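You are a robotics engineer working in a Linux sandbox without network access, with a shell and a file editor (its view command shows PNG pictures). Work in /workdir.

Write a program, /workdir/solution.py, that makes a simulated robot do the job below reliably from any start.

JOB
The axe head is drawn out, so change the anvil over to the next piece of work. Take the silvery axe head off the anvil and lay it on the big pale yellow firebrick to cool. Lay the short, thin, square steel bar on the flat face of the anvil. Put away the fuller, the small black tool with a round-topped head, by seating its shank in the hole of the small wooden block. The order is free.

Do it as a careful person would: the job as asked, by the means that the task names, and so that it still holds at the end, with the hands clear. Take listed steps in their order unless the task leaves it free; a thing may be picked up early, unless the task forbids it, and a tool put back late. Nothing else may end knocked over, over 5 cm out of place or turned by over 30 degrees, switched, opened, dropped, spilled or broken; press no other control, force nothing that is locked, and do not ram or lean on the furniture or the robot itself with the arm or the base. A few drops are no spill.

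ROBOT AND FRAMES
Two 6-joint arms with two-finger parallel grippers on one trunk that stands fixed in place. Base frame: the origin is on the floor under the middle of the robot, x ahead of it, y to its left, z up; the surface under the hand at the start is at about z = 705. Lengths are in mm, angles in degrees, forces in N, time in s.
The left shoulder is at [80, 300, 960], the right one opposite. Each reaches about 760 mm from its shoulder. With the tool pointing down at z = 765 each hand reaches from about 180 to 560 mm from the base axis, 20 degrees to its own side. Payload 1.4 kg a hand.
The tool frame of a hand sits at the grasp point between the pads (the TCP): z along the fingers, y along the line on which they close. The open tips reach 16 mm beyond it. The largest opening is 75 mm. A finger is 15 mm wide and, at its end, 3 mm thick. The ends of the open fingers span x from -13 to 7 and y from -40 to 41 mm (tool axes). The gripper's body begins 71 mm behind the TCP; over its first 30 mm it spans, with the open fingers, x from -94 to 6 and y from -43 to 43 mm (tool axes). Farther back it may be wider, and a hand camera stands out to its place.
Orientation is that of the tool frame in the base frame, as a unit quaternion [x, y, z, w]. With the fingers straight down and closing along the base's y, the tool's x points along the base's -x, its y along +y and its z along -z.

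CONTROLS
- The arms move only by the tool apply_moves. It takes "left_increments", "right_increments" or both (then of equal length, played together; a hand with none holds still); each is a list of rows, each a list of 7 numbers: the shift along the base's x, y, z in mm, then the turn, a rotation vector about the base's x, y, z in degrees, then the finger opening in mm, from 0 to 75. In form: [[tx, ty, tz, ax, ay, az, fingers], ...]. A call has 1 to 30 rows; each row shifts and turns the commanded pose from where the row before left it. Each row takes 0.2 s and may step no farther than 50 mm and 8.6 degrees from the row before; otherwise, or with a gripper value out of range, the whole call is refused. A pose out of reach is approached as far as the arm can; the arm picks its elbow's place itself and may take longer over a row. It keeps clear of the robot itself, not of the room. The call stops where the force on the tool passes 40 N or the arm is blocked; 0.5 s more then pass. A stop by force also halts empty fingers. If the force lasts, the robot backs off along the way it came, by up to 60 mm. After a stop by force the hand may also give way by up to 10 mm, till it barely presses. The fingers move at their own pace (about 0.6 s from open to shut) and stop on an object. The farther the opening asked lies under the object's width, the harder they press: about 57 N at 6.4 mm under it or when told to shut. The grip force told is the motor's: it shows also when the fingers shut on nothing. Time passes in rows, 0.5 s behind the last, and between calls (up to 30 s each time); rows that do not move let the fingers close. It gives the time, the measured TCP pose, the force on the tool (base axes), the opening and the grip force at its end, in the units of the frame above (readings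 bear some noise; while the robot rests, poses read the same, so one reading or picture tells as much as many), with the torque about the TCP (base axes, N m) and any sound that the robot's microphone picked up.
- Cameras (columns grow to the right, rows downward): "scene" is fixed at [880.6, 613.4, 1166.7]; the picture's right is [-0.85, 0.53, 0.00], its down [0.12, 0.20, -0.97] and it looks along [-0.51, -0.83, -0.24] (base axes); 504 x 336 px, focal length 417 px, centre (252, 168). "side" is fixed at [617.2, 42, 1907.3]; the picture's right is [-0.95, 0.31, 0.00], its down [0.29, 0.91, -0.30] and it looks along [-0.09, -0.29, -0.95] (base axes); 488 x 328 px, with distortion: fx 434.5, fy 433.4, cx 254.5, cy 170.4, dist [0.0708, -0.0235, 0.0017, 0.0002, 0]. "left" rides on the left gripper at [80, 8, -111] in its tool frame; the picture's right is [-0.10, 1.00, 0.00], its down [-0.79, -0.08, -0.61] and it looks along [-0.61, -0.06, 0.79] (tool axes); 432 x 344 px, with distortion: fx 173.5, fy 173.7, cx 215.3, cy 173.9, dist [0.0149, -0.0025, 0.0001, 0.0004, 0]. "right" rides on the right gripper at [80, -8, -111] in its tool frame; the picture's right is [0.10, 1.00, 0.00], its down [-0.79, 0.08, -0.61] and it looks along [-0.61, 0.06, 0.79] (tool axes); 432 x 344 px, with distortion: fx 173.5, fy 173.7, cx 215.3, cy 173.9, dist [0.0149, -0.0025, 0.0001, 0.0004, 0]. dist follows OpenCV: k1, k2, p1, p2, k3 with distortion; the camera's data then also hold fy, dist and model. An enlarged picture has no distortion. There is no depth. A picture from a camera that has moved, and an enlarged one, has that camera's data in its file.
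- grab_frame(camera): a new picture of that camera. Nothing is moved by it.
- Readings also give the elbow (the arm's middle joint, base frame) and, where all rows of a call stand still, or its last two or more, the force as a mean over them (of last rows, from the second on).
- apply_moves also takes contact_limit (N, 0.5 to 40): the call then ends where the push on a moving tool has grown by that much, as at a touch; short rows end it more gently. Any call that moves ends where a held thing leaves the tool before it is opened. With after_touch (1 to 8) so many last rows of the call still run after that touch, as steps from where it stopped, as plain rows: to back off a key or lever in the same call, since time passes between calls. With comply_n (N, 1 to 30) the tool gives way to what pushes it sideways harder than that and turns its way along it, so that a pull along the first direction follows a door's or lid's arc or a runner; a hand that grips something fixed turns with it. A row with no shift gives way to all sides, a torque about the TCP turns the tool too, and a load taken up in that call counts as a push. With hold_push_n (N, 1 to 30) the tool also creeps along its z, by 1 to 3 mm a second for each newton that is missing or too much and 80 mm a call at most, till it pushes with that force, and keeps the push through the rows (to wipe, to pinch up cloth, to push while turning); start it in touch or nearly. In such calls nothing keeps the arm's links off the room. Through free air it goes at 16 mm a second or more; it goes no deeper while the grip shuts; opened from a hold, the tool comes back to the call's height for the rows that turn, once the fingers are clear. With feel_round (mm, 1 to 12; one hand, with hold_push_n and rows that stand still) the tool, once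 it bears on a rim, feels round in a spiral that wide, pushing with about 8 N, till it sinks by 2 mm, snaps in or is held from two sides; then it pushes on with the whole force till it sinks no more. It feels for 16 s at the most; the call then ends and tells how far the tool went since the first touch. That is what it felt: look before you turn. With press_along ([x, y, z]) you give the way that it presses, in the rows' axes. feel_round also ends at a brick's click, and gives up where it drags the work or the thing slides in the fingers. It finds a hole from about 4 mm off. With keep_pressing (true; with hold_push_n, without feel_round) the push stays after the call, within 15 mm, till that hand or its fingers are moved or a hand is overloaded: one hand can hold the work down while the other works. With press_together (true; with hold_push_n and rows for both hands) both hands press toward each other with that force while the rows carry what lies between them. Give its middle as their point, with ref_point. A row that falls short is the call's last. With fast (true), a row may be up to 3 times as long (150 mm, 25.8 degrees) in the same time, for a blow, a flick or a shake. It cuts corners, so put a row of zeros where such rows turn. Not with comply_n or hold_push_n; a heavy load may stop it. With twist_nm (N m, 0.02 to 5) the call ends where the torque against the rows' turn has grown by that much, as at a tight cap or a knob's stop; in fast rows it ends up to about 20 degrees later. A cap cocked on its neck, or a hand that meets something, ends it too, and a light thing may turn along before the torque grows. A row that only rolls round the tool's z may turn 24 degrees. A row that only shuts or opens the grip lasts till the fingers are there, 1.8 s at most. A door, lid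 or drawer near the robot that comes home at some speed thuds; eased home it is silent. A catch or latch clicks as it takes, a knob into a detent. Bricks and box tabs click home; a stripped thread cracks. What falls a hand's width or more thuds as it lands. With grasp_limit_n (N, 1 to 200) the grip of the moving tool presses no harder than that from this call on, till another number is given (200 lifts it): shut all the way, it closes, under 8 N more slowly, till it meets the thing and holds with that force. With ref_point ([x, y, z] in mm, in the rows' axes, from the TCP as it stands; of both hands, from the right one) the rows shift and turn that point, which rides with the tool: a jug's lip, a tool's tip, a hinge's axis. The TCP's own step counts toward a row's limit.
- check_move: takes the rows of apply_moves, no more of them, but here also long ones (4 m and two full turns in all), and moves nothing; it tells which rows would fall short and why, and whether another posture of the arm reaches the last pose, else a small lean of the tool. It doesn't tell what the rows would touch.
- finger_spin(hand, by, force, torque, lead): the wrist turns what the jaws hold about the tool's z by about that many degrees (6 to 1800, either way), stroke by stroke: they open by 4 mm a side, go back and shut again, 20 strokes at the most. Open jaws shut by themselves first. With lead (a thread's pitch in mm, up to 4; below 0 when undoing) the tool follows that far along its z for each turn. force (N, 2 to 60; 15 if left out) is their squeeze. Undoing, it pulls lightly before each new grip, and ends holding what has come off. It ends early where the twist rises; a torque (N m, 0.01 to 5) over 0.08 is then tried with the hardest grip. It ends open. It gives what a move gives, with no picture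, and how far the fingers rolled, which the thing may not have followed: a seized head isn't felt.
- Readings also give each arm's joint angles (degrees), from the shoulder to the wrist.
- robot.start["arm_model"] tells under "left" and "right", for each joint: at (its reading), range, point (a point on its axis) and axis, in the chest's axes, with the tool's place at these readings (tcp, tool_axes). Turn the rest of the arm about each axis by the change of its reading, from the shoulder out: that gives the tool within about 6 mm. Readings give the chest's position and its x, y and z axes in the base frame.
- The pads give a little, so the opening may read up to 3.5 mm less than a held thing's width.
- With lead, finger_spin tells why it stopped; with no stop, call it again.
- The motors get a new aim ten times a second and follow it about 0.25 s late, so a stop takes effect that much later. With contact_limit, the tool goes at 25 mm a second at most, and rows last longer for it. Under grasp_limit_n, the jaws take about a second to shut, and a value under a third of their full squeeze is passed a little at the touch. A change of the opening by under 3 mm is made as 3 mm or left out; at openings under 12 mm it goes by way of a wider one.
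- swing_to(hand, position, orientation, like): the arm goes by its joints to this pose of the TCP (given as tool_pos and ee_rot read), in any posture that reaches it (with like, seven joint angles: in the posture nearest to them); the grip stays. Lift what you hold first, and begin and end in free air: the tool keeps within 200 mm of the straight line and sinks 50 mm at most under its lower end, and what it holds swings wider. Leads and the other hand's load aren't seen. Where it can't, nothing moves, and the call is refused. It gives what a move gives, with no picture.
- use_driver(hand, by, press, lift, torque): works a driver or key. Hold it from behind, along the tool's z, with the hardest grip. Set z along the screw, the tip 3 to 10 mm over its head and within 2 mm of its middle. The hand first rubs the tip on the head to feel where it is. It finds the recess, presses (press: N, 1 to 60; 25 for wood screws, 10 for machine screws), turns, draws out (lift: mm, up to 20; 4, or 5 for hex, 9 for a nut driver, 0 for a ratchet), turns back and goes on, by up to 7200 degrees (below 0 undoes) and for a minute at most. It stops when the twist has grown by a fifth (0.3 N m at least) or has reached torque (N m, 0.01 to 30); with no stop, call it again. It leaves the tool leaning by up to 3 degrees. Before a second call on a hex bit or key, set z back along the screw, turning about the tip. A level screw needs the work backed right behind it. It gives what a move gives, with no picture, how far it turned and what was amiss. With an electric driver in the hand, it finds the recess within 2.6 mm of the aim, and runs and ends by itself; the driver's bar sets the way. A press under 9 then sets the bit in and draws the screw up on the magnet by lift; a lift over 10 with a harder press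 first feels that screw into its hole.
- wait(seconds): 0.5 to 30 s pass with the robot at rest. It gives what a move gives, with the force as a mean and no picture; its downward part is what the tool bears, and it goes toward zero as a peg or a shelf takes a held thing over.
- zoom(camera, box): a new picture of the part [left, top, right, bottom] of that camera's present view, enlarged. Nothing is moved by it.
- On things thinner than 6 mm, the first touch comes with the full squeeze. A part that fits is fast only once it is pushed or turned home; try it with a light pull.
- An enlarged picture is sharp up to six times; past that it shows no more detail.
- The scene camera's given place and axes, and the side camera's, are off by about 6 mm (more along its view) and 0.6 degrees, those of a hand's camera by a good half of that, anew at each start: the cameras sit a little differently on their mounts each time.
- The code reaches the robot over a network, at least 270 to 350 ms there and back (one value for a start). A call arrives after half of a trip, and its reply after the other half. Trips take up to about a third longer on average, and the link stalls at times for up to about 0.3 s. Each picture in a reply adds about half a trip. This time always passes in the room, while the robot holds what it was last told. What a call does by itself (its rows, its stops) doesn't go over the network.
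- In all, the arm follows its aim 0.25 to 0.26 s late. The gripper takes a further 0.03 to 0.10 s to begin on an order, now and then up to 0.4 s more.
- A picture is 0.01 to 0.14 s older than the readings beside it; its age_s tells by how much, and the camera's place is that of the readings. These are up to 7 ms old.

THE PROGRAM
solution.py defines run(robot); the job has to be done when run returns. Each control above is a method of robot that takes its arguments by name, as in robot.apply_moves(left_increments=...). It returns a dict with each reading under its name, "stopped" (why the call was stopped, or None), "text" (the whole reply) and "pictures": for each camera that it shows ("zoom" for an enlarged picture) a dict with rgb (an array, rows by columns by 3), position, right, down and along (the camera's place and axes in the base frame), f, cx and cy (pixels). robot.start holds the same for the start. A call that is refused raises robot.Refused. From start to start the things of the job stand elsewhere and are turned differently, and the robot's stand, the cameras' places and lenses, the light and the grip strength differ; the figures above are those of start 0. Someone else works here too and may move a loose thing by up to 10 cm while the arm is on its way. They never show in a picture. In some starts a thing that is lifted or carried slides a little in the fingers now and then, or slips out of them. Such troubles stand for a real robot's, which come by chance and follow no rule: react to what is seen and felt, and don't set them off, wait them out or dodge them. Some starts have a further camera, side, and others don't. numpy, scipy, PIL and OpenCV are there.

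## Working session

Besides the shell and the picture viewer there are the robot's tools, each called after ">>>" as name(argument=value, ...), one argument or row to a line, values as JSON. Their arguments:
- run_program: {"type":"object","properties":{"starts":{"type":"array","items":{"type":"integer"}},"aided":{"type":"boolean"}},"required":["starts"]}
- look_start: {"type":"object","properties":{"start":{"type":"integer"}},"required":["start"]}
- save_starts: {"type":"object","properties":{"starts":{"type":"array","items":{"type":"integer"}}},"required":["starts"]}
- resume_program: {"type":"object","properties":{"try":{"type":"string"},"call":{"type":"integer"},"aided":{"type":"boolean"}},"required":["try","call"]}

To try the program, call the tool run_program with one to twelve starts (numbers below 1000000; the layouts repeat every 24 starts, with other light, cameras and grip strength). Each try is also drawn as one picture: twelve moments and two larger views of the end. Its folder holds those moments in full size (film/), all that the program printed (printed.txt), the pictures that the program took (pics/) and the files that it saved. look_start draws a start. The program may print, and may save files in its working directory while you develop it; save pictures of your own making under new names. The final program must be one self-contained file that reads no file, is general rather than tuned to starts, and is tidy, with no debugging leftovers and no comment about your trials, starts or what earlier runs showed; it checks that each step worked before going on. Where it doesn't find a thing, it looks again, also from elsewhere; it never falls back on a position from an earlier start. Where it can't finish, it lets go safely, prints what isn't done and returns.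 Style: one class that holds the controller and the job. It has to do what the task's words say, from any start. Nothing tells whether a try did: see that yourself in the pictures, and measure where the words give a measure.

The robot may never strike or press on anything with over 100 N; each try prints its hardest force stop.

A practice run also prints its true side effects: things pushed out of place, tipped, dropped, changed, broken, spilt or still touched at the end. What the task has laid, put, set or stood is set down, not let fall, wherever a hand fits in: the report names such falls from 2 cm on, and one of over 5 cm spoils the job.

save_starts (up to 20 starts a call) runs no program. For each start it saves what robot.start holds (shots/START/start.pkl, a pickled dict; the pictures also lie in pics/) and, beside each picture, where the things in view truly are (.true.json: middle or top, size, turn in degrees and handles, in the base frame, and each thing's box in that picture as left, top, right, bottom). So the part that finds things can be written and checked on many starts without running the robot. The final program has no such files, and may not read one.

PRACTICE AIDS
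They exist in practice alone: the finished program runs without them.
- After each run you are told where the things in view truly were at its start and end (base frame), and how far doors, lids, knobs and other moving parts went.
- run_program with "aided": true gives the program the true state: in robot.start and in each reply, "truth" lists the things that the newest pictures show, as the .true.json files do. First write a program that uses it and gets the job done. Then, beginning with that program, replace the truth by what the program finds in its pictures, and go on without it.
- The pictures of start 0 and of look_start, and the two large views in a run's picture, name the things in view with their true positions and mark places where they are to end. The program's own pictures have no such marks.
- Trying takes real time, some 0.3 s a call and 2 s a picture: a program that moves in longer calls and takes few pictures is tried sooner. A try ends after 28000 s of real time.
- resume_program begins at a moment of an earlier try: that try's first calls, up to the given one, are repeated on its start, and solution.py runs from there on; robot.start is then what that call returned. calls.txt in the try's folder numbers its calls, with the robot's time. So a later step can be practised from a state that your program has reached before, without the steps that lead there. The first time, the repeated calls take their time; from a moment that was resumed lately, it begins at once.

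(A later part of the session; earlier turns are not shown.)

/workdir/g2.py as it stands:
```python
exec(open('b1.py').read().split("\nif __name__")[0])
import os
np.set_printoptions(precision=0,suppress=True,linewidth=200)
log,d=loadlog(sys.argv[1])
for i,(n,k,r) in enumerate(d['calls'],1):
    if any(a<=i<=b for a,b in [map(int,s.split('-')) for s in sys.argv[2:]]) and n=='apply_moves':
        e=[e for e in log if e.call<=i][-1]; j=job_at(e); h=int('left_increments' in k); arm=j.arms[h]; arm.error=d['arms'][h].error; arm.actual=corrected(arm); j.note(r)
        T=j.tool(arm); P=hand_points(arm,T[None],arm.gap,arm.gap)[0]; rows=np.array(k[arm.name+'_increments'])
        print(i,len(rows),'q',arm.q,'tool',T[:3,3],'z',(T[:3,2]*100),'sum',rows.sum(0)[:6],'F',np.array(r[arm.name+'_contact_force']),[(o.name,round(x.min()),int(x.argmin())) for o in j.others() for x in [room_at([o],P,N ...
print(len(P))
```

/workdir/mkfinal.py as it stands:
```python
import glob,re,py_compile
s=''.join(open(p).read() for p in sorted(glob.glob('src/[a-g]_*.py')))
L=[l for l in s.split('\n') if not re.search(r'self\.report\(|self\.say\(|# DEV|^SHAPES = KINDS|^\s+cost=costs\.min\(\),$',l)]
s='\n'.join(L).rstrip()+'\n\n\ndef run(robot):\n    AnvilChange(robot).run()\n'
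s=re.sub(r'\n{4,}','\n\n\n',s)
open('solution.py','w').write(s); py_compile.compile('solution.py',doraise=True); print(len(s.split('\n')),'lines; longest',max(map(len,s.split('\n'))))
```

```bash
cd /workdir && cat src/g_job.py
```

```text
# ---------------------------------------------------------------- the controller and the job

class AnvilChange:
    def __init__(self, robot):
        self.robot = robot
        self.arms = [arm_from(robot.start, hand) for hand in ("right", "left")]
        self.note(robot.start)
        for arm in self.arms:
            arm.error, arm.stations, arm.survey = ERROR_GUESS.copy(), [], []
            arm.pairs, arm.links = np.zeros((0, 2, 3)), np.zeros((0, 2), int)
            arm.actual, arm.aim, arm.opening, arm.load, arm.thing = corrected(arm), arm.read, 75.0, 0.0, None
            arm.picture = robot.start["pictures"][arm.name]
            arm.mount = inverse(arm.read) @ reported_camera(arm.picture)
            arm.bench, arm.parked, arm.adrift = None, True, False
        self.things = {name: Record(name=name, shape=shape, frame=None, touched=False, misses=[]) for name, shape in KINDS.items()}
        self.brick, self.block, self.anvil, self.tub, self.tin, self.axe, self.bar, self.fuller = self.things.values()
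        self.unknown, self.checked = None, False

    def others(self, thing=None):
        """The things that rest in known places, but for one."""
        return [t for t in self.things.values() if t is not thing and t.frame is not None]

    # ------------------------------------------------------------ moving

    def note(self, reply):
        self.time = reply["time_s"]
        for arm in self.arms:
            arm.q = np.array(reply[arm.name + "_joint angles"])[JOINTS]
            arm.read = forward(arm, arm.q)[0]
            arm.gap = reply[arm.name + "_finger_gap"]

    def joints(self, arm):
        """The joint angles as they are, for the calibrated arm."""
        return arm.q + sag(arm, arm.q, arm.load)

    def tool(self, arm):
        return forward(arm.actual, self.joints(arm))[0]

    def send(self, arm, aims, rest=1, **options):
        """Play commanded poses, one to a row, and rest; tells whether they ran to the end."""
        rows = []
        for aim in aims:
            for step in between(arm.aim, aim, 48, 8.4):
                rows.append([*(step - arm.aim)[:3, 3], *turn_between(arm.aim, step), arm.opening])
                arm.aim = step
        rows = np.array(rows + [[0] * 6 + [arm.opening]] * rest, float).tolist()
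        for first in range(0, len(rows), 30):
            reply = self.robot.apply_moves(**{arm.name + "_increments": rows[first:first + 30]}, **options)
            self.note(reply)
            if reply["stopped"] or "out of reach" in reply["text"]:
                self.recover(arm, "robot's body" in reply["text"])
                return False
        return True

    def recover(self, arm, at_body):
        """After a call that ended early, get off the robot's body and the joints' ends, and command from there."""
        if at_body:
            self.robot.apply_moves(**{arm.name + "_increments": [[8, 0, 8, 0, 0, 0, arm.opening]] * 3})
        elif (np.clip(arm.q, *arm.limits.T) != arm.q).any():  # no row moves a joint that was pushed past its end
            inside = np.clip(arm.q, *(arm.limits + [6, -6]).T)
            tool = forward(arm, inside)[0]
            with suppress(self.robot.Refused):
                self.robot.swing_to(hand=arm.name, position=tool[:3, 3].tolist(), like=np.insert(inside, 2, 0).tolist(),
                                    orientation=Rotation.from_matrix(tool[:3, :3]).as_quat().tolist())
        self.note(self.robot.wait(seconds=1))
        arm.load *= arm.gap >= EMPTY
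        arm.aim, arm.adrift = commands_for(arm, self.joints(arm), arm.load), True

    def follow(self, arm, knots, pace, shake=False, load=None):
        """Move through joint angles at about a pace (mm a row), easing in and out.

        The commands make up for the load, which may change on the way.  A small shake that dies
        away at the end frees the joints from their friction.
        """
        knots = np.array([self.joints(arm), *knots])
        marks = np.cumsum([0, *np.linalg.norm(np.diff(knots, axis=0) * JOINT_LEVER, axis=1) + 1e-6])
        count = int(marks[-1] / pace * 1.4) + (2 if load is None else 6)
        swing = np.concatenate([np.full(count, 1.9), np.linspace(2.3, 0.3, 15), [0]]) if shake else np.zeros(count)
        share = (1 - np.cos(np.pi * np.minimum(np.arange(1, len(swing) + 1) / count, 1))) / 2
        path = np.column_stack([np.interp(share * marks[-1], marks, joint) for joint in knots.T])
        loads = np.interp(share, (0, 1), (arm.load, arm.load if load is None else load))
        path += np.outer(swing * (-1) ** np.arange(len(swing)), FRICTION_LAG)
        arm.load = loads[-1]
        return self.send(arm, commands_for(arm, path, loads))

    def line(self, arm, start, goal):
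        return joints_for(arm, between(start, goal, 10, 3))

    def slide(self, arm, goal, pace=8.0, **options):
        return self.follow(arm, self.line(arm, self.tool(arm), goal), pace, **options)

    def settle(self, arm, goal, within):
        """Bring the tool to a pose in free air; tells whether it got there without touching anything.

        What the tool still misses the pose by is put down to the command.
        """
        goal = forward(arm.actual, joints_for(arm, goal[None])[0])[0]
        for _ in range(5):
            if not self.slide(arm, goal, shake=True):
                return False
            miss = np.concatenate([(self.tool(arm) - goal)[:3, 3], turn_between(goal, self.tool(arm))])
            self.say("   miss", arm.adrift, miss)
            if np.linalg.norm(miss[:3]) > TOUCH and not arm.adrift:
                arm.adrift = True
                return False
            arm.aim, arm.adrift = nudged(arm.aim, np.clip(miss, -20, 20) * (0.9 if arm.adrift else 0.7)), False
            if np.linalg.norm(miss / [1, 1, 1, 2, 2, 2]) < within:
                break
        return True

    def extent(self, arm, tools):
        """Points that span the hand, and what it holds, at tool poses."""
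        points = hand_points(arm, tools, max(arm.gap, arm.opening), arm.gap)
        if arm.thing:
            held = arm.thing.shape.middles[::3]
            points = np.concatenate([points, placed(tools[:, None] @ arm.held, held)], axis=1)
        return points

    def leeway(self, arm, tools):
        points = self.extent(arm, tools)
        return np.minimum(room_at(self.others(), points), clearance(self.unknown, points)).min(1)

    def side_step(self, arm):
        """The nearest pose at the tool's height from which it can rise without catching on anything."""
        points, rooms = self.extent(arm, self.tool(arm)[None])[0], []
        steps = sorted(grid((-60, -60), (61, 61), 15).reshape(-1, 3), key=np.linalg.norm)
        for step in steps:
            way = np.array([step / 2 + 10 * Z, *(step + np.outer(range(10, 260, 12), Z))])
            rooms.append(room_at(self.others(), points + way[:, None]).min())
            if rooms[-1] > 8:
                break
        return pose(steps[np.argmax(rooms)]) @ self.tool(arm)

    def travel(self, arm, goal):
        """Go to a pose by the lowest way that clears everything: up, across and down."""
        for other in self.arms:
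            if other is not arm and not other.parked:
                self.park(other)
        aside, arm.parked, ways = self.side_step(arm), False, []
        if np.abs(aside - self.tool(arm)).max() > 1:
            self.say("   side step", (aside - self.tool(arm))[:3, 3])
            self.slide(arm, pose(10 * Z) @ aside, shake=True)
        if arm.thing and arm.gap < EMPTY:
            return False
        for level in BENCH_Z + np.arange(60 if self.unknown is not None else 310, 361, 25):
            up, over = (pose(max(level - p[2, 3], 0) * Z) @ p for p in (aside, goal))
            cruise = np.linspace(*joints_for(arm, np.array([up, over])), 25)
            ways.append((np.inf if self.unknown is None else self.leeway(arm, forward(arm.actual, cruise)[0]).min(), up, cruise, over))
            if ways[-1][0] > 30:
                break
        _, up, cruise, over = max(ways, key=lambda way: way[0])
        if arm.adrift and not (self.slide(arm, up, 20) and self.settle(arm, up, 4)):
            return False
        knots = [*self.line(arm, self.tool(arm), up), *cruise, *self.line(arm, over, goal)]
        return self.follow(arm, knots, 25 if arm.thing else 40)

    def perch(self, arm, heading, radius, height, lean, roll=0):
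        """A pose high over the bench; heading and roll count toward the robot's middle."""
        inward = -np.sign(arm.base[1])
        place = arm.base * (X + Y) + turned(spin(Z, heading * inward), radius * X) + (BENCH_Z + height) * Z
        return hand_pose(place, heading * inward, lean, roll * inward)

    def park(self, arm):
        self.travel(arm, self.perch(arm, -15, 300, 350, 10))
        arm.parked = True

    def fingers(self, arm, opening):
        arm.opening = opening
        self.send(arm, [], rest=4)

    # ------------------------------------------------------------ looking

    def camera(self, arm, mount):
        return self.tool(arm) @ mount @ pose(arm.error[12:15], arm.error[15:])

    def carried(self, arm):
        """The pose of the held thing."""
        return self.tool(arm) @ arm.held

    def look(self, arm, at=None, width=None):
        """A view from the arm at rest, enlarged to show a width around a place if one is given."""
        for _ in range(4):
            if at is None:
                reply = self.robot.grab_frame(camera=arm.name)
            else:
                wide = view_from(arm.picture, self.camera(arm, arm.mount))
                size = np.array(wide.rgb.shape[1::-1])
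                half = size / 2 * np.clip(width * wide.f / max(placed(inverse(wide.pose), at)[2], 50) / size[1], 1 / 6, 1)
                middle = np.clip(project(wide, at), half, size - half)
                reply = self.robot.zoom(camera=arm.name, box=[int(v) for v in (*(middle - half), *(middle + half))])
            picture, = reply["pictures"].values()
            if np.linalg.norm(placed(arm.read, arm.mount[:3, 3]) - picture["position"]) < 1.5:
                break
            self.note(self.robot.wait(seconds=0.6))
        mount = inverse(arm.read) @ reported_camera(picture)
        view = view_from(picture, self.camera(arm, mount))
        view.clear = view.past_hand = clear_of(view, hand_solids(arm.gap), self.tool(arm))
        if arm.thing:
            view.clear = view.clear * clear_of(view, arm.thing.shape.body, self.carried(arm))
        view.bench, view.q, view.mount, view.load = arm.bench, arm.q, mount, arm.load
        return view

    def link(self, arm, view, gate):
        """Add a view to those that calibrate the arm, unless they are plenty."""
        if len(arm.stations) >= MOST_STATIONS:
            return view
        view.rays, view.marks = find_features(view)
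        view.slack = np.zeros(6)
        for index, other in enumerate(arm.stations):
            pairs = match_features(other, view, gate)
            arm.pairs = np.concatenate([arm.pairs, pairs])
            arm.links = np.concatenate([arm.links, np.tile([index, len(arm.stations)], (len(pairs), 1))])
        arm.stations.append(view)
        return view

    def survey(self, arm):
        """Look over the bench from above, and calibrate the arm on what is seen."""
        arm.survey = []
        for stand in SURVEY:
            self.travel(arm, self.perch(arm, *stand))
            arm.survey.append(self.link(arm, self.look(arm), 0.1 if arm.bench is None else 0.02))
        calibrate(arm, (0.04, 0.02, 0.01, 0.006, 0.004, 0.003, 0.002, 0.002, 0.0015, 0.0015))
        arm.bench = bench_tone(arm.survey)
        for view in arm.survey:
            view.bench = arm.bench

    def inspect(self, arm, place, width):
        """Enlarged views of a place from two sides."""
        if not arm.survey:
            self.survey(arm)
        bearing = angle_about(Z, X, place - arm.base) * -np.sign(arm.base[1])
        for side in (-9, 9):
            stands = np.array([self.perch(arm, np.clip(bearing + side, -35, 70), *stand)
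                               for stand in product(range(280, 500, 25), (270, 320), range(0, 60, 5))])
            local = placed(inverse(stands @ arm.mount), place)
            costs = np.abs(local[:, 1] / np.maximum(local[:, 2], 1) + 0.35) + np.abs(np.linalg.norm(local, axis=1) - 300) / 400
            costs += 9 * (joint_margins(arm, stands)[0].min(1) < 4) + 9 * (self.leeway(arm, stands) < 45)
            self.travel(arm, stands[costs.argmin()])
            view = self.link(arm, self.look(arm, place, width), 0.015)
            calibrate(arm, (0.004, 0.002, 0.0015))
            yield view

    # ------------------------------------------------------------ finding

    def in_reach(self, points):
        distance = np.min([np.linalg.norm(points - arm.base, axis=-1) for arm in self.arms], axis=0)
        return (distance < 760) & (np.linalg.norm(points[..., :2], axis=-1) > 200)

    def floors(self, thing, near, comb):
        """Where a thing may rest, around a place or anywhere in reach; comb tries the bench whatever its colour."""
        points = grid(MAP_LOW, MAP_HIGH, 4.0) if near is None else grid(near - 240, near + 240, 4.0)
        allowed = self.in_reach(points + BENCH_Z * Z) & (near is None or np.linalg.norm((points - near)[..., :2], axis=-1) < 170)
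        floors = []
        if thing.touched or thing is not self.axe or near is not None:
            bench = points + (BENCH_Z + thing.shape.level) * Z
            places = [(place, 0) for place in bench[6::18, 6::18][allowed[6::18, 6::18]] if comb]
            floors.append((bench, allowed, thing.shape.rests, RESTING, places))
            if thing.touched and thing.shape.leans:
                floors.append((bench, allowed, thing.shape.leans, LEANING, []))
        for stand in (self.brick, self.anvil) if thing.touched else ():
            top = placed(stand.frame, stand.shape.middle + stand.shape.size[2] / 2 * Z)
            outside = np.abs(placed(inverse(stand.frame), points) - stand.shape.middle) - stand.shape.size / 2
            floors.append((points + top[2] * Z, allowed & (outside[..., :2].max(-1) < 30), thing.shape.rests, RESTING, []))
        if thing is self.axe:  # it has the anvil's colour, and its eye may hang over the edge
            places = [(placed(self.anvil.frame, (x, y, 0)), 0) for x in range(-160, 90, 55) for y in (-25, 25)]
            floors.append((points + places[0][0][2] * Z, allowed, [pose(-thing.shape.middle * (X + Y))], RESTING, places))
        floors = [(points, allowed & (room_at(self.others(thing), points + 6 * Z) > 0), *more) for points, allowed, *more in floors]
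        return [floor for floor in floors if floor[1].any()]

    def sightings(self, thing, views, near=None, comb=False):
        """Fits of a thing to some views, the best first."""
        fits = search(thing.shape, views, self.floors(thing, near, comb), self.others(thing), 4)
        if near is not None and thing.frame is not None:
< truncated lines 276-398 >
...iddle)) < -2] = np.inf
        costs = extras[:, None] + self.strain(arm, thing, goals[:, None] @ grasps)
        if thing is self.fuller:
            elevation = np.degrees(np.arcsin(unit(placed(grasps, arm.mount[:3, 3]))[:, 2]))
            costs += np.minimum(((elevation - 48) / 20) ** 2, 6)
        return goals, costs

    def strain(self, arm, thing, tools):
        return awkwardness(arm, tools, thing.shape, self.others(thing), self.unknown)

    def plan(self, thing):
        """The arm and grasp of the cheapest way to a goal, and what the way on from each stop costs."""
        shape, (stops, extras) = thing.shape, self.stops(thing)
        effort = REGRASP + shape.costs + np.array([[0 if arm.survey else 2] for arm in self.arms])
        tools = skewed_grasps(thing)
        picks = effort[:, None] + shape.skew_costs[:, None] + [self.strain(arm, thing, tools) for arm in self.arms]
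        for arm, missed in thing.misses:
            apart = np.linalg.norm(turn_between(missed, tools), axis=-1) + np.linalg.norm((tools - missed)[..., :3, 3], axis=-1) / 2
            picks[int(arm is self.arms[1])] += 3 * np.exp(-(apart / 20) ** 2)
        direct = best = np.array([self.goal_costs(arm, thing, shape.grasps)[1].min(0) for arm in self.arms])
        onward = np.full(len(stops), np.inf)
        if (picks[:, 0] + direct).min() > 2 * REGRASP + 2:
            via = np.array([self.strain(arm, thing, stops[:, None] @ shape.grasps) for arm in self.arms])
            for _ in range(3):
                onward = extras + (via + (effort + best)[:, None]).min((0, 2))
                best = np.minimum(direct, (via + onward[:, None]).min(1))
        costs = picks + best[:, None]
        costs[:, 1:] = picks[:, 1:] + best.min() + (3 * REGRASP if middle_of(thing)[2] < BENCH_Z + 55 else np.inf)
        if np.isinf(costs.min()):
            return None
        hand, skew, grasp = np.unravel_index(costs.argmin(), costs.shape)
        return Record(arm=self.arms[hand], approach=inverse(thing.frame) @ tools[skew, grasp], grasp=shape.grasps[grasp],
                      cost=costs.min(),
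                      width=shape.widths[grasp], skewed=skew > 0, stops=stops, onward=np.minimum(onward, 50 + extras))

    def destination(self, step, aside):
        """The cheapest pose in which the held thing can be let go, and whether that is a goal or a stop."""
        arm, grasp = step.arm, inverse(step.arm.held)
        goals, costs = self.goal_costs(arm, arm.thing, grasp[None])
        frames = np.concatenate([goals, step.stops])
        costs = np.concatenate([costs[:, 0] + 100 * aside, step.onward + self.strain(arm, arm.thing, step.stops @ grasp)])
        costs += np.linalg.norm(turn_between(self.carried(arm), frames), axis=1) / 90
        costs += np.linalg.norm((self.carried(arm) - frames)[:, :2, 3], axis=1) / 400
        if np.isinf(costs.min()):
            return self.below(arm), False
        self.report("goal", arm.thing, Record(frame=frames[costs.argmin()], score=costs.min()), [])
        return frames[costs.argmin()], costs.argmin() < len(goals)

    # ------------------------------------------------------------ handling

    def let_go(self, arm, opening):
        """Open the fingers without a jerk and draw them back."""
        arm.thing, arm.load = None, 0.0
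        self.slide(arm, self.tool(arm))
        self.fingers(arm, opening)
        self.slide(arm, backed_off(self.tool(arm)), 10)

    def reach_for(self, thing, step, trusted):
        """Bring the open fingers round a thing that close looks show, or that is trusted to be there."""
        arm, width = step.arm, thing.shape.size.max() + 70
        if not arm.survey:
            self.survey(arm)
        arm.opening, stand_off = thing.shape.opening, backed_off(thing.frame @ step.approach)
        if not (self.travel(arm, stand_off) and self.settle(arm, stand_off, 4)):
            return False
        if not (self.recognise(thing, self.look(arm, middle_of(thing), width), 12) or trusted):
            return False
        tool, thing.touched = self.unsunk(thing, thing.frame, 3) @ step.approach, True
        self.slide(arm, tool @ pose(-22 * Z))
        self.slide(arm, pose(-6 * (thing is self.bar) * Z) @ tool, shake=True)
        self.say("   arrive", (self.tool(arm) - tool)[:3, 3])
        arrived = np.linalg.norm((self.tool(arm) - tool)[:3, 3]) < TOUCH
        sight = np.linspace(self.camera(arm, arm.mount)[:3, 3], middle_of(thing), 30)
        trusted |= unit(sight[0] - sight[-1])[2] < 0.25 or room_at(self.others(thing), sight[:-5]).min() < 2  # no fair look
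        if not (arrived and (self.recognise(thing, self.look(arm, middle_of(thing), 1.3 * width), 4) or trusted)):
            self.let_go(arm, arm.opening)
            return False
        if thing is self.bar:  # narrowed fingers get further down on a thin thing
            self.fingers(arm, 24)
            self.slide(arm, pose(-(10 if step.skewed else 7) * Z) @ tool, shake=True)
        return True

    def pick(self, thing, step):
        """Grasp the thing between the fingers and lift it; a skewed grasp only draws it clear."""
        arm = step.arm
        self.report("grasp", thing, Record(frame=self.tool(arm) @ inverse(step.approach), score=0), [])
        arm.held = inverse(step.grasp)
        arm.held[[0, 2], 3] = (inverse(self.tool(arm)) @ thing.frame)[[0, 2], 3]
        self.fingers(arm, 0)
        square = abs(arm.gap - step.width) < 0.3 * step.width + 2
        if step.skewed and arm.gap > EMPTY:
            return self.draw_clear(thing, step, square)
        if not square:
            return self.let_go(arm, thing.shape.opening)
        arm.thing, thing.frame = thing, None
        self.slide(arm, self.tool(arm), load=thing.shape.kg)
        self.slide(arm, pose(LIFT * Z) @ self.tool(arm), 6)

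    def draw_clear(self, thing, step, square):
        """Draw the gripped thing along the bench to where a plain grasp is easy; square says that it has turned to the fingers."""
        arm, tool, shifts = step.arm, self.tool(step.arm), grid((-120, -120), (121, 121), 20).reshape(-1, 3)
        yaw = angle_about(Z, (thing.frame @ step.grasp)[:3, 1], tool[:3, 1]) * square
        gripped = self.unsunk(thing, spin(Z, yaw, tool[:3, 3]) @ thing.frame)
        frames, points = pose(shifts) @ gripped, placed(gripped, thing.shape.middles[::3])
        ways = np.linspace(0 * shifts, shifts, 10, axis=1)[:, :, None] + 6 * Z
        rooms = room_at(self.others(thing), ways + np.concatenate([points, self.extent(arm, tool[None])[0]]), NO_FLOOR).min(-1)
        costs = np.min([self.strain(hand, thing, frames[:, None] @ thing.shape.grasps).min(1) for hand in self.arms], axis=0)
        costs = ndimage.gaussian_filter(np.minimum(costs, 20).reshape(13, 13), 0.8).ravel() + np.linalg.norm(shifts, axis=1) / 50
        costs += 2 * np.maximum(np.minimum(rooms[:, 0], 10) - rooms.min(1), 0)
        costs += np.clip(-clearance(self.unknown, points + ways[:, -1] + 12 * Z), 0, 40).mean(1) / 4
        best = np.argmin(costs + 20 * (joint_margins(arm, pose(shifts) @ tool)[0].min(1) < 3))
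        self.say("   draw", shifts[best], costs[best])
        self.slide(arm, pose(8 * Z) @ tool, 3)
        self.slide(arm, pose(shifts[best] + 6 * Z) @ tool, 5)
        thing.frame = frames[best]
        self.let_go(arm, thing.shape.opening)

    def below(self, arm):
        """The pose in which the held thing would come to rest straight below the hand."""
        frames = pose(np.outer(range(0, -500, -4), Z)) @ self.carried(arm)
        return frames[np.argmax(room_at(self.others(), placed(frames[:, None], arm.thing.shape.middles)).min(1) < 2)]

    def holds(self, arm):
        """Whether the thing is still in the hand; one that has slipped out is thought to lie below it."""
        if arm.thing and arm.gap < EMPTY:
            arm.thing.frame = self.below(arm)
            self.let_go(arm, arm.thing.shape.opening)
        return arm.thing is not None

    def release(self, arm):
        """Give the held thing's weight to what it rests on, and let it go."""
        if self.holds(arm):
            self.slide(arm, pose(-6 * Z) @ self.tool(arm), 3, load=0.0)
            arm.thing.frame = self.carried(arm)
            self.report("laid", arm.thing, Record(frame=arm.thing.frame, score=0), [])
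            self.let_go(arm, arm.thing.shape.opening)

    def carry(self, arm, frame, within=None):
        """Bring the held thing to a pose in free air; tells whether it got there."""
        goal = frame @ inverse(arm.held)
        return self.travel(arm, goal) and (within is None or self.settle(arm, goal, within)) and arm.gap >= EMPTY

    def put(self, step):
        """Set the held thing down at a goal, or else at a stop, and let it go."""
        arm, thing = step.arm, step.arm.thing
        stand = {"axe": self.brick, "fuller": self.block}.get(thing.name)
        for attempt in range(7):
            if not self.holds(arm) or self.time > TIME_LIMIT:
                return
            self.refit_held(arm)
            goal, final = self.destination(step, attempt > 3)
            if not self.carry(arm, pose(OVERLOOK * Z) @ goal):
                continue
            if final and stand and not self.recognise(stand, self.look(arm, middle_of(stand), stand.shape.size[0] + 90), 12):
                self.find(stand, [arm])
                if attempt < 2:
                    continue
            self.refit_held(arm)
            goal, final = self.destination(step, attempt > 3)
            if (self.seat if final and thing is self.fuller else self.lay)(arm, goal):
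                return self.release(arm)

    def lay(self, arm, goal):
        """Lower the held thing till the arm is felt to stay behind; tells whether it rests."""
        if self.carry(arm, pose(22 * Z) @ goal, 3):
            for depth in range(8, 60, 8):
                aim = pose(-depth * Z) @ goal @ inverse(arm.held)
                moved = self.slide(arm, aim, 3, shake=True)
                self.say("   lag", depth, (self.tool(arm) - aim)[:3, 3])
                if not moved or (self.tool(arm) - aim)[2, 3] > 4:
                    return True
        return False

    def sight_shank(self, arm):
        """Where the end of the fuller's shank is seen to be, from the mouth of the block's hole."""
        view = self.look(arm, placed(self.block.frame, (BLOCK_TOP + 10) * Z), 130)
        self.refit_held(arm, view)
        view.clear = view.past_hand * clear_of(view, self.fuller.shape.body, self.carried(arm))
        self.recognise(self.block, view, 4)
        return self.carried(arm)[:3, 3] - placed(self.block.frame, BLOCK_TOP * Z)

    def seat(self, arm, goal):
        """Line the shank up with the hole by sight and lower it in; tells whether it went in.

        Pressed on the rim, the shank slides outward from the shoulder, so it comes down a little short of the hole.
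        """
        seated = inverse(self.block.frame) @ goal
        outward = unit((goal[:3, 3] - arm.base) * (X + Y))
        axes = np.array([outward, np.cross(Z, outward), Z])

        def tool_for(end):
            return pose(end @ axes + (BLOCK_TOP - seated[2, 3]) * Z) @ self.block.frame @ seated @ inverse(arm.held)

        if not self.carry(arm, tool_for([-4, 0, 13]) @ arm.held, 3):
            return False
        for short, aside in ((4, 0), (6, 0), (4, 1.6), (4, -1.6), (7, 3.2), (7, -3.2)):
            for _ in range(4):
                end = axes @ self.sight_shank(arm)
                self.say("   end", end)
                if (np.abs(end - [-short, aside, 5]) < [1.6, 0.8, 3.5]).all():
                    break
                if not self.settle(arm, tool_for([-short, aside, 6]), 0.8):
                    return False
            if not self.slide(arm, tool_for([-2, aside, -14]), 1.5, shake=True):
                return False
            self.say("   depth", axes @ (self.tool(arm) - tool_for([0, 0, 0]))[:3, 3])
            if self.tool(arm)[2, 3] < tool_for([0, 0, -7])[2, 3]:
                self.slide(arm, tool_for([0, 0, seated[2, 3] - BLOCK_TOP]), 4, shake=True)
                self.say("   seated", axes @ (self.tool(arm) - tool_for([0, 0, 0]))[:3, 3])
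                return True
            self.slide(arm, pose(12 * Z) @ self.tool(arm), 4)
        return False

    # ------------------------------------------------------------ the job

    def in_place(self, thing):
        if thing is self.fuller:
            seat = placed(inverse(self.block.frame), thing.frame[:3, 3]) - (BLOCK_TOP - SHANK) * Z
            return np.abs(seat).max() < 9 and thing.frame[2, 2] > 0.98
        stand, leeway = (self.brick, (45, 25)) if thing is self.axe else (self.anvil, (55, 22))
        local = placed(inverse(stand.frame), middle_of(thing))
        return (np.abs(local[:2]) < leeway).all() and -12 < local[2] - stand.shape.corners[:, 2].max() < 25

    def shift(self, thing):
        """Bring a thing to its place; tells whether it is seen there."""
        before, deadline = None, min(self.time + PATIENCE, TIME_LIMIT)
        while True:
            if thing is self.axe and thing.touched:
                self.find(self.brick, self.arms)
            if not self.find(thing, self.arms):
                return False
            if self.in_place(thing):
                return True
            step = self.plan(thing) if self.time < deadline else None
            if step is None:
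                return False
            self.report("plan " + step.arm.name, thing, Record(frame=thing.frame @ step.approach, score=step.cost, change=step.approach @ inverse(step.grasp)), [])
            trusted, before = before is not None and np.linalg.norm(middle_of(thing) - before) < 10, middle_of(thing)
            tool, self.checked = thing.frame @ step.approach, False
            if self.reach_for(thing, step, trusted):
                self.pick(thing, step)
            if self.holds(step.arm):
                self.put(step)
                self.empty(step.arm)
            else:
                thing.misses.append((step.arm, tool))

    def empty(self, arm):
        """Set down, where it is, whatever the hand still holds."""
        if self.holds(arm):
            self.lay(arm, self.below(arm))
            self.release(arm)

    def run(self):
        """Go through the three things until a round finds nothing more to handle."""
        undone = work = [self.axe, self.bar, self.fuller]
        try:
            for _ in range(3 if self.find_stands() else 0):
                self.checked = True
                undone = [thing for thing in work if not self.shift(thing)]
                if self.checked:
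                    break
        except self.robot.Refused as refusal:
            print("The robot refused a call:", refusal)
        for arm in self.arms:
            self.empty(arm)
            if not arm.parked:
                self.park(arm)
        for thing in undone:
            print(f"Not done: {thing.shape.task}.")
```

```bash
cd /workdir && sed -n 112,130p runs/031_start29/calls.txt | cut -c1-300; R=70 python g2.py 031_start29 117-122; ls runs/031_start29
```

```text
112 409.2 s apply_moves
113 409.6 s zoom
114 412.6 s apply_moves
115 412.9 s zoom
116 424.9 s apply_moves
117 430.0 s apply_moves
118 430.3 s zoom
119 436.8 s apply_moves
120 440.4 s apply_moves
121 442.3 s wait
122 442.6 s zoom
123 444.7 s apply_moves
124 449.9 s apply_moves
125 451.9 s apply_moves
126 454.2 s apply_moves
127 458.3 s apply_moves
128 460.2 s wait
129 461.7 s apply_moves
130 463.6 s apply_moves
117 21 q [ 56.  31. 120. -17. 106.  16.] tool [359.  58. 797.] z [ 62.  36. -70.] sum [-0. -0. -0.  0.  0. -0.] F [-1. -1.  0.] [] 
119 27 q [ 54.  44. 115. -26. 105.  14.] tool [379.  69. 738.] z [ 62.  36. -70.] sum [ 21.  11. -61.   0.  -0.   1.] F [-2. -2.  2.] [] 
120 30 q [ 54.  50. 111. -28. 105.  13.] tool [392.  81. 720.] z [ 63.  38. -68.] sum [ 14.   8. -21.   0.  -0.   0.] F [-0. -1.  0.] [] : the force on the tool passed its limit at 40 N (the readin
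155
calls.txt
film
film.png
lines.txt
log.pkl
pics
printed.txt
solution.py
```

```bash
cd /workdir && python mkfinal.py && sed -n 1,400p solution.py
```

```text
1483 lines; longest 136
"""Change the anvil over: axe head to the firebrick, bar to the anvil, fuller to its block.

The hand cameras do all the seeing.  Matched features calibrate each arm, the things are found
by fitting their shapes to the pictures, and every grasp and set-down is planned from those fits.
Lengths are in mm and angles in degrees; a pose is a 4 x 4 matrix in the base frame.
"""
from contextlib import suppress
from itertools import product
from types import SimpleNamespace as Record

import cv2
import numpy as np
from scipy import ndimage
from scipy.spatial import ConvexHull, cKDTree
from scipy.spatial.transform import Rotation

X, Y, Z = np.eye(3)
JOINTS = [0, 1, 3, 4, 5, 6]
FRICTION_LAG = np.array([0.22, 0.65, -0.5, 0.45, 0.35, 0.38])  # degrees
JOINT_LEVER = np.array([9, 9, 7, 5, 5, 4])  # mm per degree
JOINT_GIVE = np.array([0.7, 0.7, 0.7, 5.7, 5.7, 5.7])  # degrees per N m
TRUNK_X = 195.0  # a low hand's camera has to stay this far ahead of the robot's middle
ELBOW_BENT = 31.0  # with a straighter elbow the force readings run wild
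WRIST_RAISED = -72.0  # with the wrist bent up further the forearm comes near the bench
MARGINS = (2, 2, 2, 5, 4, 4)  # how far a grasp keeps the joints from their ends
LINK_KG = (1.3, 1.0, 0.5, 0.9)
BENCH_Z, NO_FLOOR = 705.0, -1e4
ANVIL_TOP, BLOCK_TOP, SHANK = 215.0, 44.0, 36.4
STAND_OFF, LIFT, OVERLOOK = 55.0, 35.0, 90.0  # back from a grasp, up from it, and up from a goal
MAP_LOW, MAP_HIGH, MAP_STEP = np.array([0, -860]), np.array([940, 860]), 8.0

# An arm's errors: joint offsets, joint sag per N m, shift and turn of the camera on its mount.
ERROR_GUESS = np.array([0] * 6 + [0, 0.03, 0.02, 0.4, 0.2, 0] + [0.0] * 6)
ERROR_SPREAD = np.array([0.1, 0.1, 0.1, 3, 3, 3] + [1e-3, 0.02, 0.02, 0.1, 0.15, 0.1] + [1.5, 1.5, 6] + [0.3] * 3)
SLACK_SPREAD = 0.12
REGRASP = 4.0  # what one more grasp costs in a plan
MOST_STRAIN = 13.0  # no grasp that costs more is tried
SURE = 0.4  # the score from which a fit is believed
EMPTY = 4.0  # shut fingers that are closer than this hold nothing
TOUCH = 16.0  # a tool that ends this far from its aim is held up by something
MOST_STATIONS = 45  # so many views calibrate an arm
PATIENCE, TIME_LIMIT = 1200.0, 3600.0  # seconds for one go at a thing, and for the job

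# How freely a thing shifts and turns in a fit.
IN_HAND = (4, 1.5, 4, 3, 8, 3)
RESTING = (20, 20, 3, 0.1, 0.1, 15)
LEANING = (20, 20, 6, 5, 5, 15)

# Where a hand looks over the bench from: heading, radius, height, lean and roll.
SURVEY = [(-32, 360, 360, 20, 0), (-20, 350, 290, 4, 0), (-14, 470, 370, 34, -55), (-4, 440, 330, 24, 60),
          (8, 340, 380, 22, 0), (24, 350, 290, 5, -30), (38, 440, 320, 28, 10)]


# ---------------------------------------------------------------- geometry

def unit(v):
    return v / np.maximum(np.linalg.norm(v, axis=-1, keepdims=True), 1e-12)


def dot(a, b):
    return (a * b).sum(-1)


def wrap(angle, period=360.0):
    return (angle + period / 2) % period - period / 2


def pose(place=(0, 0, 0), turn=(0, 0, 0)):
    """Poses from places and rotation vectors."""
    place, turn = np.broadcast_arrays(np.asarray(place, float), np.asarray(turn, float))
    out = np.zeros(place.shape[:-1] + (4, 4))
    matrices = Rotation.from_rotvec(np.radians(turn).reshape(-1, 3)).as_matrix()
    out[..., :3, :3] = matrices.reshape(place.shape + (3,))
    out[..., :3, 3] = place
    out[..., 3, 3] = 1
    return out


def spin(axis, angle, through=(0, 0, 0)):
    """Turns about an axis through a point."""
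    out = pose(turn=np.asarray(angle, float)[..., None] * axis)
    out[..., :3, 3] = through - turned(out, through)
    return out


def turned(frame, vectors):
    return (frame[..., :3, :3] @ np.asarray(vectors, float)[..., None])[..., 0]


def placed(frame, points):
    return turned(frame, points) + frame[..., :3, 3]


def inverse(frame):
    out = np.zeros_like(frame)
    out[..., :3, :3] = np.swapaxes(frame[..., :3, :3], -1, -2)
    out[..., :3, 3] = -turned(out, frame[..., :3, 3])
    out[..., 3, 3] = 1
    return out


def nudged(frame, change):
    """A pose shifted, and turned about its own origin, along the base axes."""
    out = pose(turn=change[..., 3:]) @ frame
    out[..., :3, 3] = frame[..., :3, 3] + change[..., :3]
    return out


def turn_between(a, b):
    """Rotation vectors, in base axes, that take poses a to poses b."""
    change = b[..., :3, :3] @ np.swapaxes(a[..., :3, :3], -1, -2)
    turns = Rotation.from_matrix(change.reshape(-1, 3, 3)).as_rotvec(degrees=True)
    return turns.reshape(change.shape[:-1])


def angle_about(axis, a, b):
    return np.degrees(np.arctan2(dot(axis, np.cross(a, b)), dot(a, b) - dot(a, axis) * dot(b, axis)))


def hand_pose(place, heading, lean, roll=0.0):
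    """The tool leaning from straight down toward a heading, then rolled about its own z."""
    return pose(place) @ spin(Z, heading) @ spin(Y, 180 - np.asarray(lean, float)) @ spin(Z, roll)


def backed_off(tool):
    return pose(LIFT * Z) @ tool @ pose(-STAND_OFF * Z)


def between(a, b, step=30.0, turn=6.0):
    """Poses along the straight way from a to b, without a."""
    shift, rotation = b[:3, 3] - a[:3, 3], turn_between(a, b)
    count = max(1, int(np.ceil(max(np.linalg.norm(shift) / step, np.linalg.norm(rotation) / turn))))
    return nudged(a, np.arange(1, count + 1)[:, None] / count * np.concatenate([shift, rotation]))


# ---------------------------------------------------------------- arm kinematics

def arm_from(start, hand):
    model, chest = start["arm_model"][hand], np.array(start["chest position"])
    arm = Record(name=hand, at=np.array(model["at"])[JOINTS], limits=np.array(model["range"])[JOINTS],
                 points=np.array(model["point"])[JOINTS] + chest, axes=unit(np.array(model["axis"])[JOINTS]))
    axes = Rotation.from_matrix(np.array(model["tool_axes"]).T).as_rotvec(degrees=True)
    arm.tool = pose(np.array(model["tcp"]) + chest, axes)
    arm.limits[2, 0] = ELBOW_BENT
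    arm.base = arm.points[0]
    arm.wrist = arm.points[4] + arm.axes[4] * dot(arm.points[5] - arm.points[4], arm.axes[4])
    arm.home = backward(arm, hand_pose([arm.base[0] + 340, arm.base[1], BENCH_Z + 180], 0, 0))
    return arm


def forward(arm, q):
    """Tool poses, and the joints' points and axes, for joint angles."""
    frame, points, axes = pose(np.zeros(np.shape(q)[:-1] + (3,))), [], []
    for i in range(6):
        points.append(placed(frame, arm.points[i]))
        axes.append(turned(frame, arm.axes[i]))
        frame = frame @ spin(arm.axes[i], q[..., i] - arm.at[i], arm.points[i])
    return frame @ arm.tool, np.stack(points, -2), np.stack(axes, -2)


def backward(arm, tool):
    """Joint angles (elbow up) for tool poses; the elbow angle goes negative beyond the reach."""
    (a1, a2, _, _, a5, a6), (p1, p2, p3, p4) = arm.axes, arm.points[:4]
    motion = tool @ inverse(arm.tool)
    d1 = angle_about(a1, arm.wrist - p1, placed(motion, arm.wrist) - p1)
    motion = spin(a1, -d1, p1) @ motion
    roll_axis = turned(motion, a6)
    side = np.degrees(np.arcsin(np.clip(dot(roll_axis, a2), -1, 1)) - np.arcsin(dot(a6, a2)))
    d5 = side * np.sign(dot(np.cross(a5, a6), a2))
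    pitch = angle_about(a2, turned(spin(a5, d5), a6), roll_axis)
    d6 = angle_about(a6, a5, turned(inverse(spin(a2, pitch) @ spin(a5, d5)) @ motion, a5))
    span = placed(motion, arm.wrist) - turned(spin(a2, pitch), arm.wrist - p4) - p2
    upper, fore, length = np.linalg.norm(p3 - p2), np.linalg.norm(p4 - p3), np.linalg.norm(span, axis=-1)
    bend = np.degrees(np.arccos(np.clip((length ** 2 - upper ** 2 - fore ** 2) / (2 * upper * fore), -1, 1)))
    d3 = bend - angle_about(a2, p3 - p2, p4 - p3)
    d2 = angle_about(a2, p3 - p2 + turned(spin(a2, d3), p4 - p3), span)
    q = wrap(arm.at + np.stack([d1, d2, d3, pitch - d2 - d3, d5, d6], -1))
    q[..., 2] = arm.at[2] + d3 - np.maximum(length - upper - fore, 0)
    return q


def gravity_torques(arm, q, load):
    """Torques (N m) that the links and a load (kg) at the TCP put on the joints."""
    tool, points, axes = forward(arm, q)
    p = np.moveaxis(points, -2, 0)
    centres = [(p[1] + p[2]) / 2, (p[2] + p[3]) / 2, p[4], p[5] + 50 * tool[..., :3, 2], tool[..., :3, 3]]
    torques = np.zeros(np.shape(q))
    for centre, kg, last in zip(centres, LINK_KG + (load,), (1, 2, 3, 5, 5)):
        moment = dot(np.cross(centre[..., None, :] - points, -0.0098 * Z), axes)
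        torques += np.asarray(kg)[..., None] * moment * (np.arange(6) <= last)
    return torques


# ---------------------------------------------------------------- solids

def solid(points):
    """A convex solid: its corners, face planes and the edges with the two faces beside each."""
    hull = ConvexHull(np.asarray(points, float))
    edges = [(*(set(hull.simplices[i]) & set(hull.simplices[j])), i, j)
             for i, others in enumerate(hull.neighbors) for j in others
             if i < j and dot(hull.equations[i, :3], hull.equations[j, :3]) < 0.9995]
    edges = np.array(edges)
    return Record(corners=hull.points[hull.vertices], planes=np.unique(hull.equations.round(5), axis=0),
                  ends=hull.points[edges[:, :2]], sides=hull.equations[edges[:, 2:], :3])


def corners(xs, ys, zs):
    return list(product(xs, ys, zs))


def depth_outside(solids, points):
    """How far points lie outside the nearest of some solids (negative inside)."""
    return np.min([(points @ s.planes[:, :3].T + s.planes[:, 3]).max(-1) for s in solids], axis=0)


def hidden(solids, eye, points, slack=1.0):
    """Which points are screened from the eye by solids (all in one frame)."""
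    out = np.zeros(points.shape[:-1], bool)
    for s in solids:
        height = s.planes[:, :3] @ eye + s.planes[:, 3] + slack
        rate = (points - eye) @ s.planes[:, :3].T
        meet = -height / np.where(np.abs(rate) < 1e-9, 1e-9, rate)
        enter, leave = np.where(rate < 0, meet, 0).max(-1), np.where(rate < 0, 1, meet).min(-1)
        out |= np.maximum(enter, 0) < np.minimum(leave, 1)
    return out


def hand_solids(gap):
    """The gripper in its tool frame: finger tips, finger roots, slides, body and wrist."""
    sections = [(16, -9, 3.5), (-6, -17, 8), (-34, -40, 17), (-58, -90, 33), (-74, -94, 33)]
    parts = [solid([p for z, x, thick in pair for p in corners((x, 7), (side * gap / 2, side * (gap / 2 + thick)), [z])])
             for pair in zip(sections, sections[1:]) for side in (-1, 1)]
    return parts + [solid(corners((-94, 8), (-46, 46), (-101, -66))), solid(corners((-80, -8), (-36, 36), (-200, -101)))]


# ---------------------------------------------------------------- pictures

def view_from(picture, camera):
    """A pinhole view from a camera pose whose axes are the picture's right, down and along."""
    rgb, f, centre = picture["rgb"], float(picture["f"]), np.array([picture["cx"], picture["cy"]], float)
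    if picture.get("dist") is not None:
        lens = np.array([[f, 0, centre[0]], [0, f, centre[1]], [0, 0, 1]])
        real = lens.copy()
        real[1, 1] = picture.get("fy", f)
        maps = cv2.initUndistortRectifyMap(real, np.array(picture["dist"], float), None, lens, rgb.shape[1::-1], cv2.CV_32FC1)
        rgb = cv2.remap(rgb, *maps, cv2.INTER_CUBIC, borderMode=cv2.BORDER_REPLICATE)
    tone = np.log(rgb.astype(np.float32) + 12)
    return Record(rgb=rgb, tone=tone, soft=cv2.GaussianBlur(tone, (0, 0), 0.5 + f / 600), f=f, centre=centre, pose=camera)


def reported_camera(picture):
    axes = np.column_stack([picture[k] for k in ("right", "down", "along")])
    return pose(picture["position"], Rotation.from_matrix(axes).as_rotvec(degrees=True))


def project(view, points):
    local = (points - view.pose[:3, 3]) @ view.pose[:3, :3]
    return view.f * local[..., :2] / np.maximum(local[..., 2:], 1e-3) + view.centre


def sight_lines(view, pixels):
    """Unit rays through pixels, in the camera's axes."""
    return unit(np.concatenate([(pixels - view.centre) / view.f, np.ones(pixels.shape[:-1] + (1,))], -1))


def sample(image, pixels):
    """Bilinear samples of an image at pixels of any shape; zero outside it."""
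    flat = np.clip(pixels.reshape(-1, 2), -1e4, 1e4).astype(np.float32)
    padded = np.resize(flat, (len(flat) // 1024 + 1, 1024, 2))
    values = cv2.remap(image, padded, None, cv2.INTER_LINEAR)
    return values.reshape((-1,) + image.shape[2:])[:len(flat)].reshape(pixels.shape[:-1] + image.shape[2:])


def shadow_of(view, solids, frame):
    """The pixels that solids cover."""
    mask = np.zeros(view.rgb.shape[:2], np.uint8)
    for s in solids:
        points = placed(frame, s.corners)
        if ((points - view.pose[:3, 3]) @ view.pose[:3, 2]).min() > 5:
            cv2.fillConvexPoly(mask, cv2.convexHull(np.int32(project(view, points) * 8)), 1, shift=3)
    return mask


def clear_of(view, solids, frame):
    """The pixels that are well clear of solids."""
    return 1 - cv2.dilate(shadow_of(view, solids, frame), np.ones((2 * int(view.f * 0.015) + 1,) * 2)).astype(np.float32)


def find_features(view):
    grey = np.uint8(255 * (cv2.cvtColor(view.rgb, cv2.COLOR_RGB2GRAY) / 255) ** 0.6)
    sift = cv2.SIFT_create(900, contrastThreshold=0.008, edgeThreshold=8, enable_precise_upscale=True)
    spots, marks = sift.detectAndCompute(grey, np.uint8(view.clear > 0.5))
    if len(spots) < 2:
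        return np.zeros((0, 3)), np.zeros((0, 128), np.float32)
    return sight_lines(view, np.array([s.pt for s in spots])), np.sqrt(marks / marks.sum(1, keepdims=True))


def match_features(a, b, gate):
    """Pairs of rays that show the same spot, agreeing with the known poses within a gate (radians)."""
    if min(len(a.rays), len(b.rays)) < 10:
        return np.zeros((0, 2, 3))
    likeness = a.marks @ b.marks.T
    best = likeness.argmax(1)
    second, first = np.sqrt(np.maximum(2 - 2 * np.partition(likeness, -2, axis=1)[:, -2:], 1e-9)).T
    keep = (first < 0.8 * second) & (likeness.argmax(0)[best] == np.arange(len(best)))
    pairs = np.stack([a.rays[keep], b.rays[best[keep]]], 1)
    pairs = pairs[np.abs(ray_misses(pairs, a.pose, b.pose)) < gate]
    if len(pairs) < 10:
        return pairs[:0]
    if gate > 0.02:
        flat = pairs[..., :2] / pairs[..., 2:]
        _, good = cv2.findEssentialMat(flat[:, 0].copy(), flat[:, 1].copy(), np.eye(3), cv2.USAC_MAGSAC, 0.999, 0.006)
        pairs = pairs[:0] if good is None or good.sum() < 10 else pairs[good.ravel() > 0]
    return pairs[::len(pairs) // 120 + 1]


def ray_misses(pairs, a, b):
    """The angles by which pairs of rays from cameras a and b miss each other."""
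    ray_a, ray_b, line = turned(a, pairs[:, 0]), turned(b, pairs[:, 1]), unit(b[..., :3, 3] - a[..., :3, 3])
    normal_a, normal_b = np.cross(ray_a, line), np.cross(ray_b, line)
    return dot(normal_a, ray_b) / np.sqrt(dot(normal_a, normal_a) + dot(normal_b, normal_b) + 1e-9)


# ---------------------------------------------------------------- arm calibration

def corrected(arm):
    """The arm with its calibrated joint offsets; its home place is taken to be as read."""
    actual = Record(at=arm.at - arm.error[:6], points=arm.points, axes=arm.axes, tool=arm.tool)
    shift = (forward(arm, arm.home)[0] - forward(actual, arm.home)[0])[:3, 3] * (X + Y)
    actual.points, actual.wrist, actual.tool = arm.points + shift, arm.wrist + shift, pose(shift) @ arm.tool
    return actual


def extra_torques(arm, q, load):
    return gravity_torques(arm, q, load) - gravity_torques(arm, arm.home, 0.0)


def sag(arm, q, load):
    return arm.error[6:12] * extra_torques(arm, q, load)


def commands_for(arm, q, load):
    """The poses to command so that the soft joints come to given angles under a load."""
    droop = JOINT_GIVE * (gravity_torques(arm, q, load) - gravity_torques(arm, q, 0.0))
    return forward(arm, np.clip(q - droop - sag(arm, q, load), *(arm.limits + [1.5, -1.5]).T))[0]


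def station_cameras(arm):
    """True camera poses at the arm's picture stations, and how the errors and the slack move them."""
    q, slack, mount, load = (np.array([getattr(view, k) for view in arm.stations]) for k in ("q", "slack", "mount", "load"))
    tool, points, axes = forward(corrected(arm), q + sag(arm, q, load) + slack)
    cameras = tool @ mount @ pose(arm.error[12:15], arm.error[15:])
    by_joint = np.concatenate([np.cross(np.radians(axes), cameras[:, None, :3, 3] - points), axes], -1)
    chain = np.zeros((len(q), 6, len(arm.error) + 6 * len(q)))
    for i, (camera, joints, torques) in enumerate(zip(cameras, by_joint, extra_torques(arm, q, load))):
        chain[i, :, :18] = np.hstack([joints.T, joints.T * torques, np.kron(np.eye(2), camera[:3, :3])])
        chain[i, :, 18 + 6 * i:24 + 6 * i] = joints.T
    return cameras, chain.reshape(6 * len(q), -1)


def calibrate(arm, scales):
    """Adjust the arm's errors till the matched features meet, at shrinking robust scales (radians)."""
    size = 6 * len(arm.stations)
    weight = np.concatenate([ERROR_SPREAD, np.full(size, SLACK_SPREAD)]) ** -2.0
    first, second = arm.links.T
    columns = np.column_stack([6 * first[:, None] + np.arange(6), 6 * second[:, None] + np.arange(6)])
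    for scale in scales if len(arm.pairs) else ():
        cameras, chain = station_cameras(arm)
        misses = ray_misses(arm.pairs, cameras[first], cameras[second])
        slopes = np.zeros((len(misses), 12))
        for k, step in enumerate(np.eye(6) * 1e-3):
            moved = nudged(cameras, step)
            slopes[:, k] = (ray_misses(arm.pairs, moved[first], cameras[second]) - misses) * 1e3
            slopes[:, 6 + k] = (ray_misses(arm.pairs, cameras[first], moved[second]) - misses) * 1e3
        trusted = slopes * (0.25 / (scale * (1 + (misses / scale / 1.5) ** 2)) ** 2)[:, None]
        normal = np.bincount((columns[:, :, None] * size + columns[:, None]).ravel(),
                             (trusted[:, :, None] * slopes[:, None]).ravel(), size * size).reshape(size, size)
        pull = np.bincount(columns.ravel(), (trusted * misses[:, None]).ravel(), size)
        state = np.concatenate([arm.error - ERROR_GUESS] + [s.slack for s in arm.stations])
        state -= np.linalg.solve(chain.T @ normal @ chain + np.diag(weight), chain.T @ pull + weight * state)
        arm.error = ERROR_GUESS + state[:18]
        for station, slack in zip(arm.stations, state[18:].reshape(-1, 6)):
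            station.slack = slack
    arm.actual = corrected(arm)
    for view, camera in zip(arm.stations, station_cameras(arm)[0]):
        view.pose = camera


# ---------------------------------------------------------------- fitting shapes to pictures

def shape_from(parts, piece):
    """A shape of convex parts, with its outer edges cut into short pieces."""
    pieces = []
    for part in parts:
        others = [p for p in parts if p is not part]
        for (a, b), sides in zip(part.ends, part.sides):
            count = max(1, round(np.linalg.norm(b - a) / piece))
            for share in (np.arange(count) + 0.5) / count:
                if not others or depth_outside(others, a + share * (b - a)) > 0.2:
                    pieces.append([a + share * (b - a), (b - a) / count, *sides])
```

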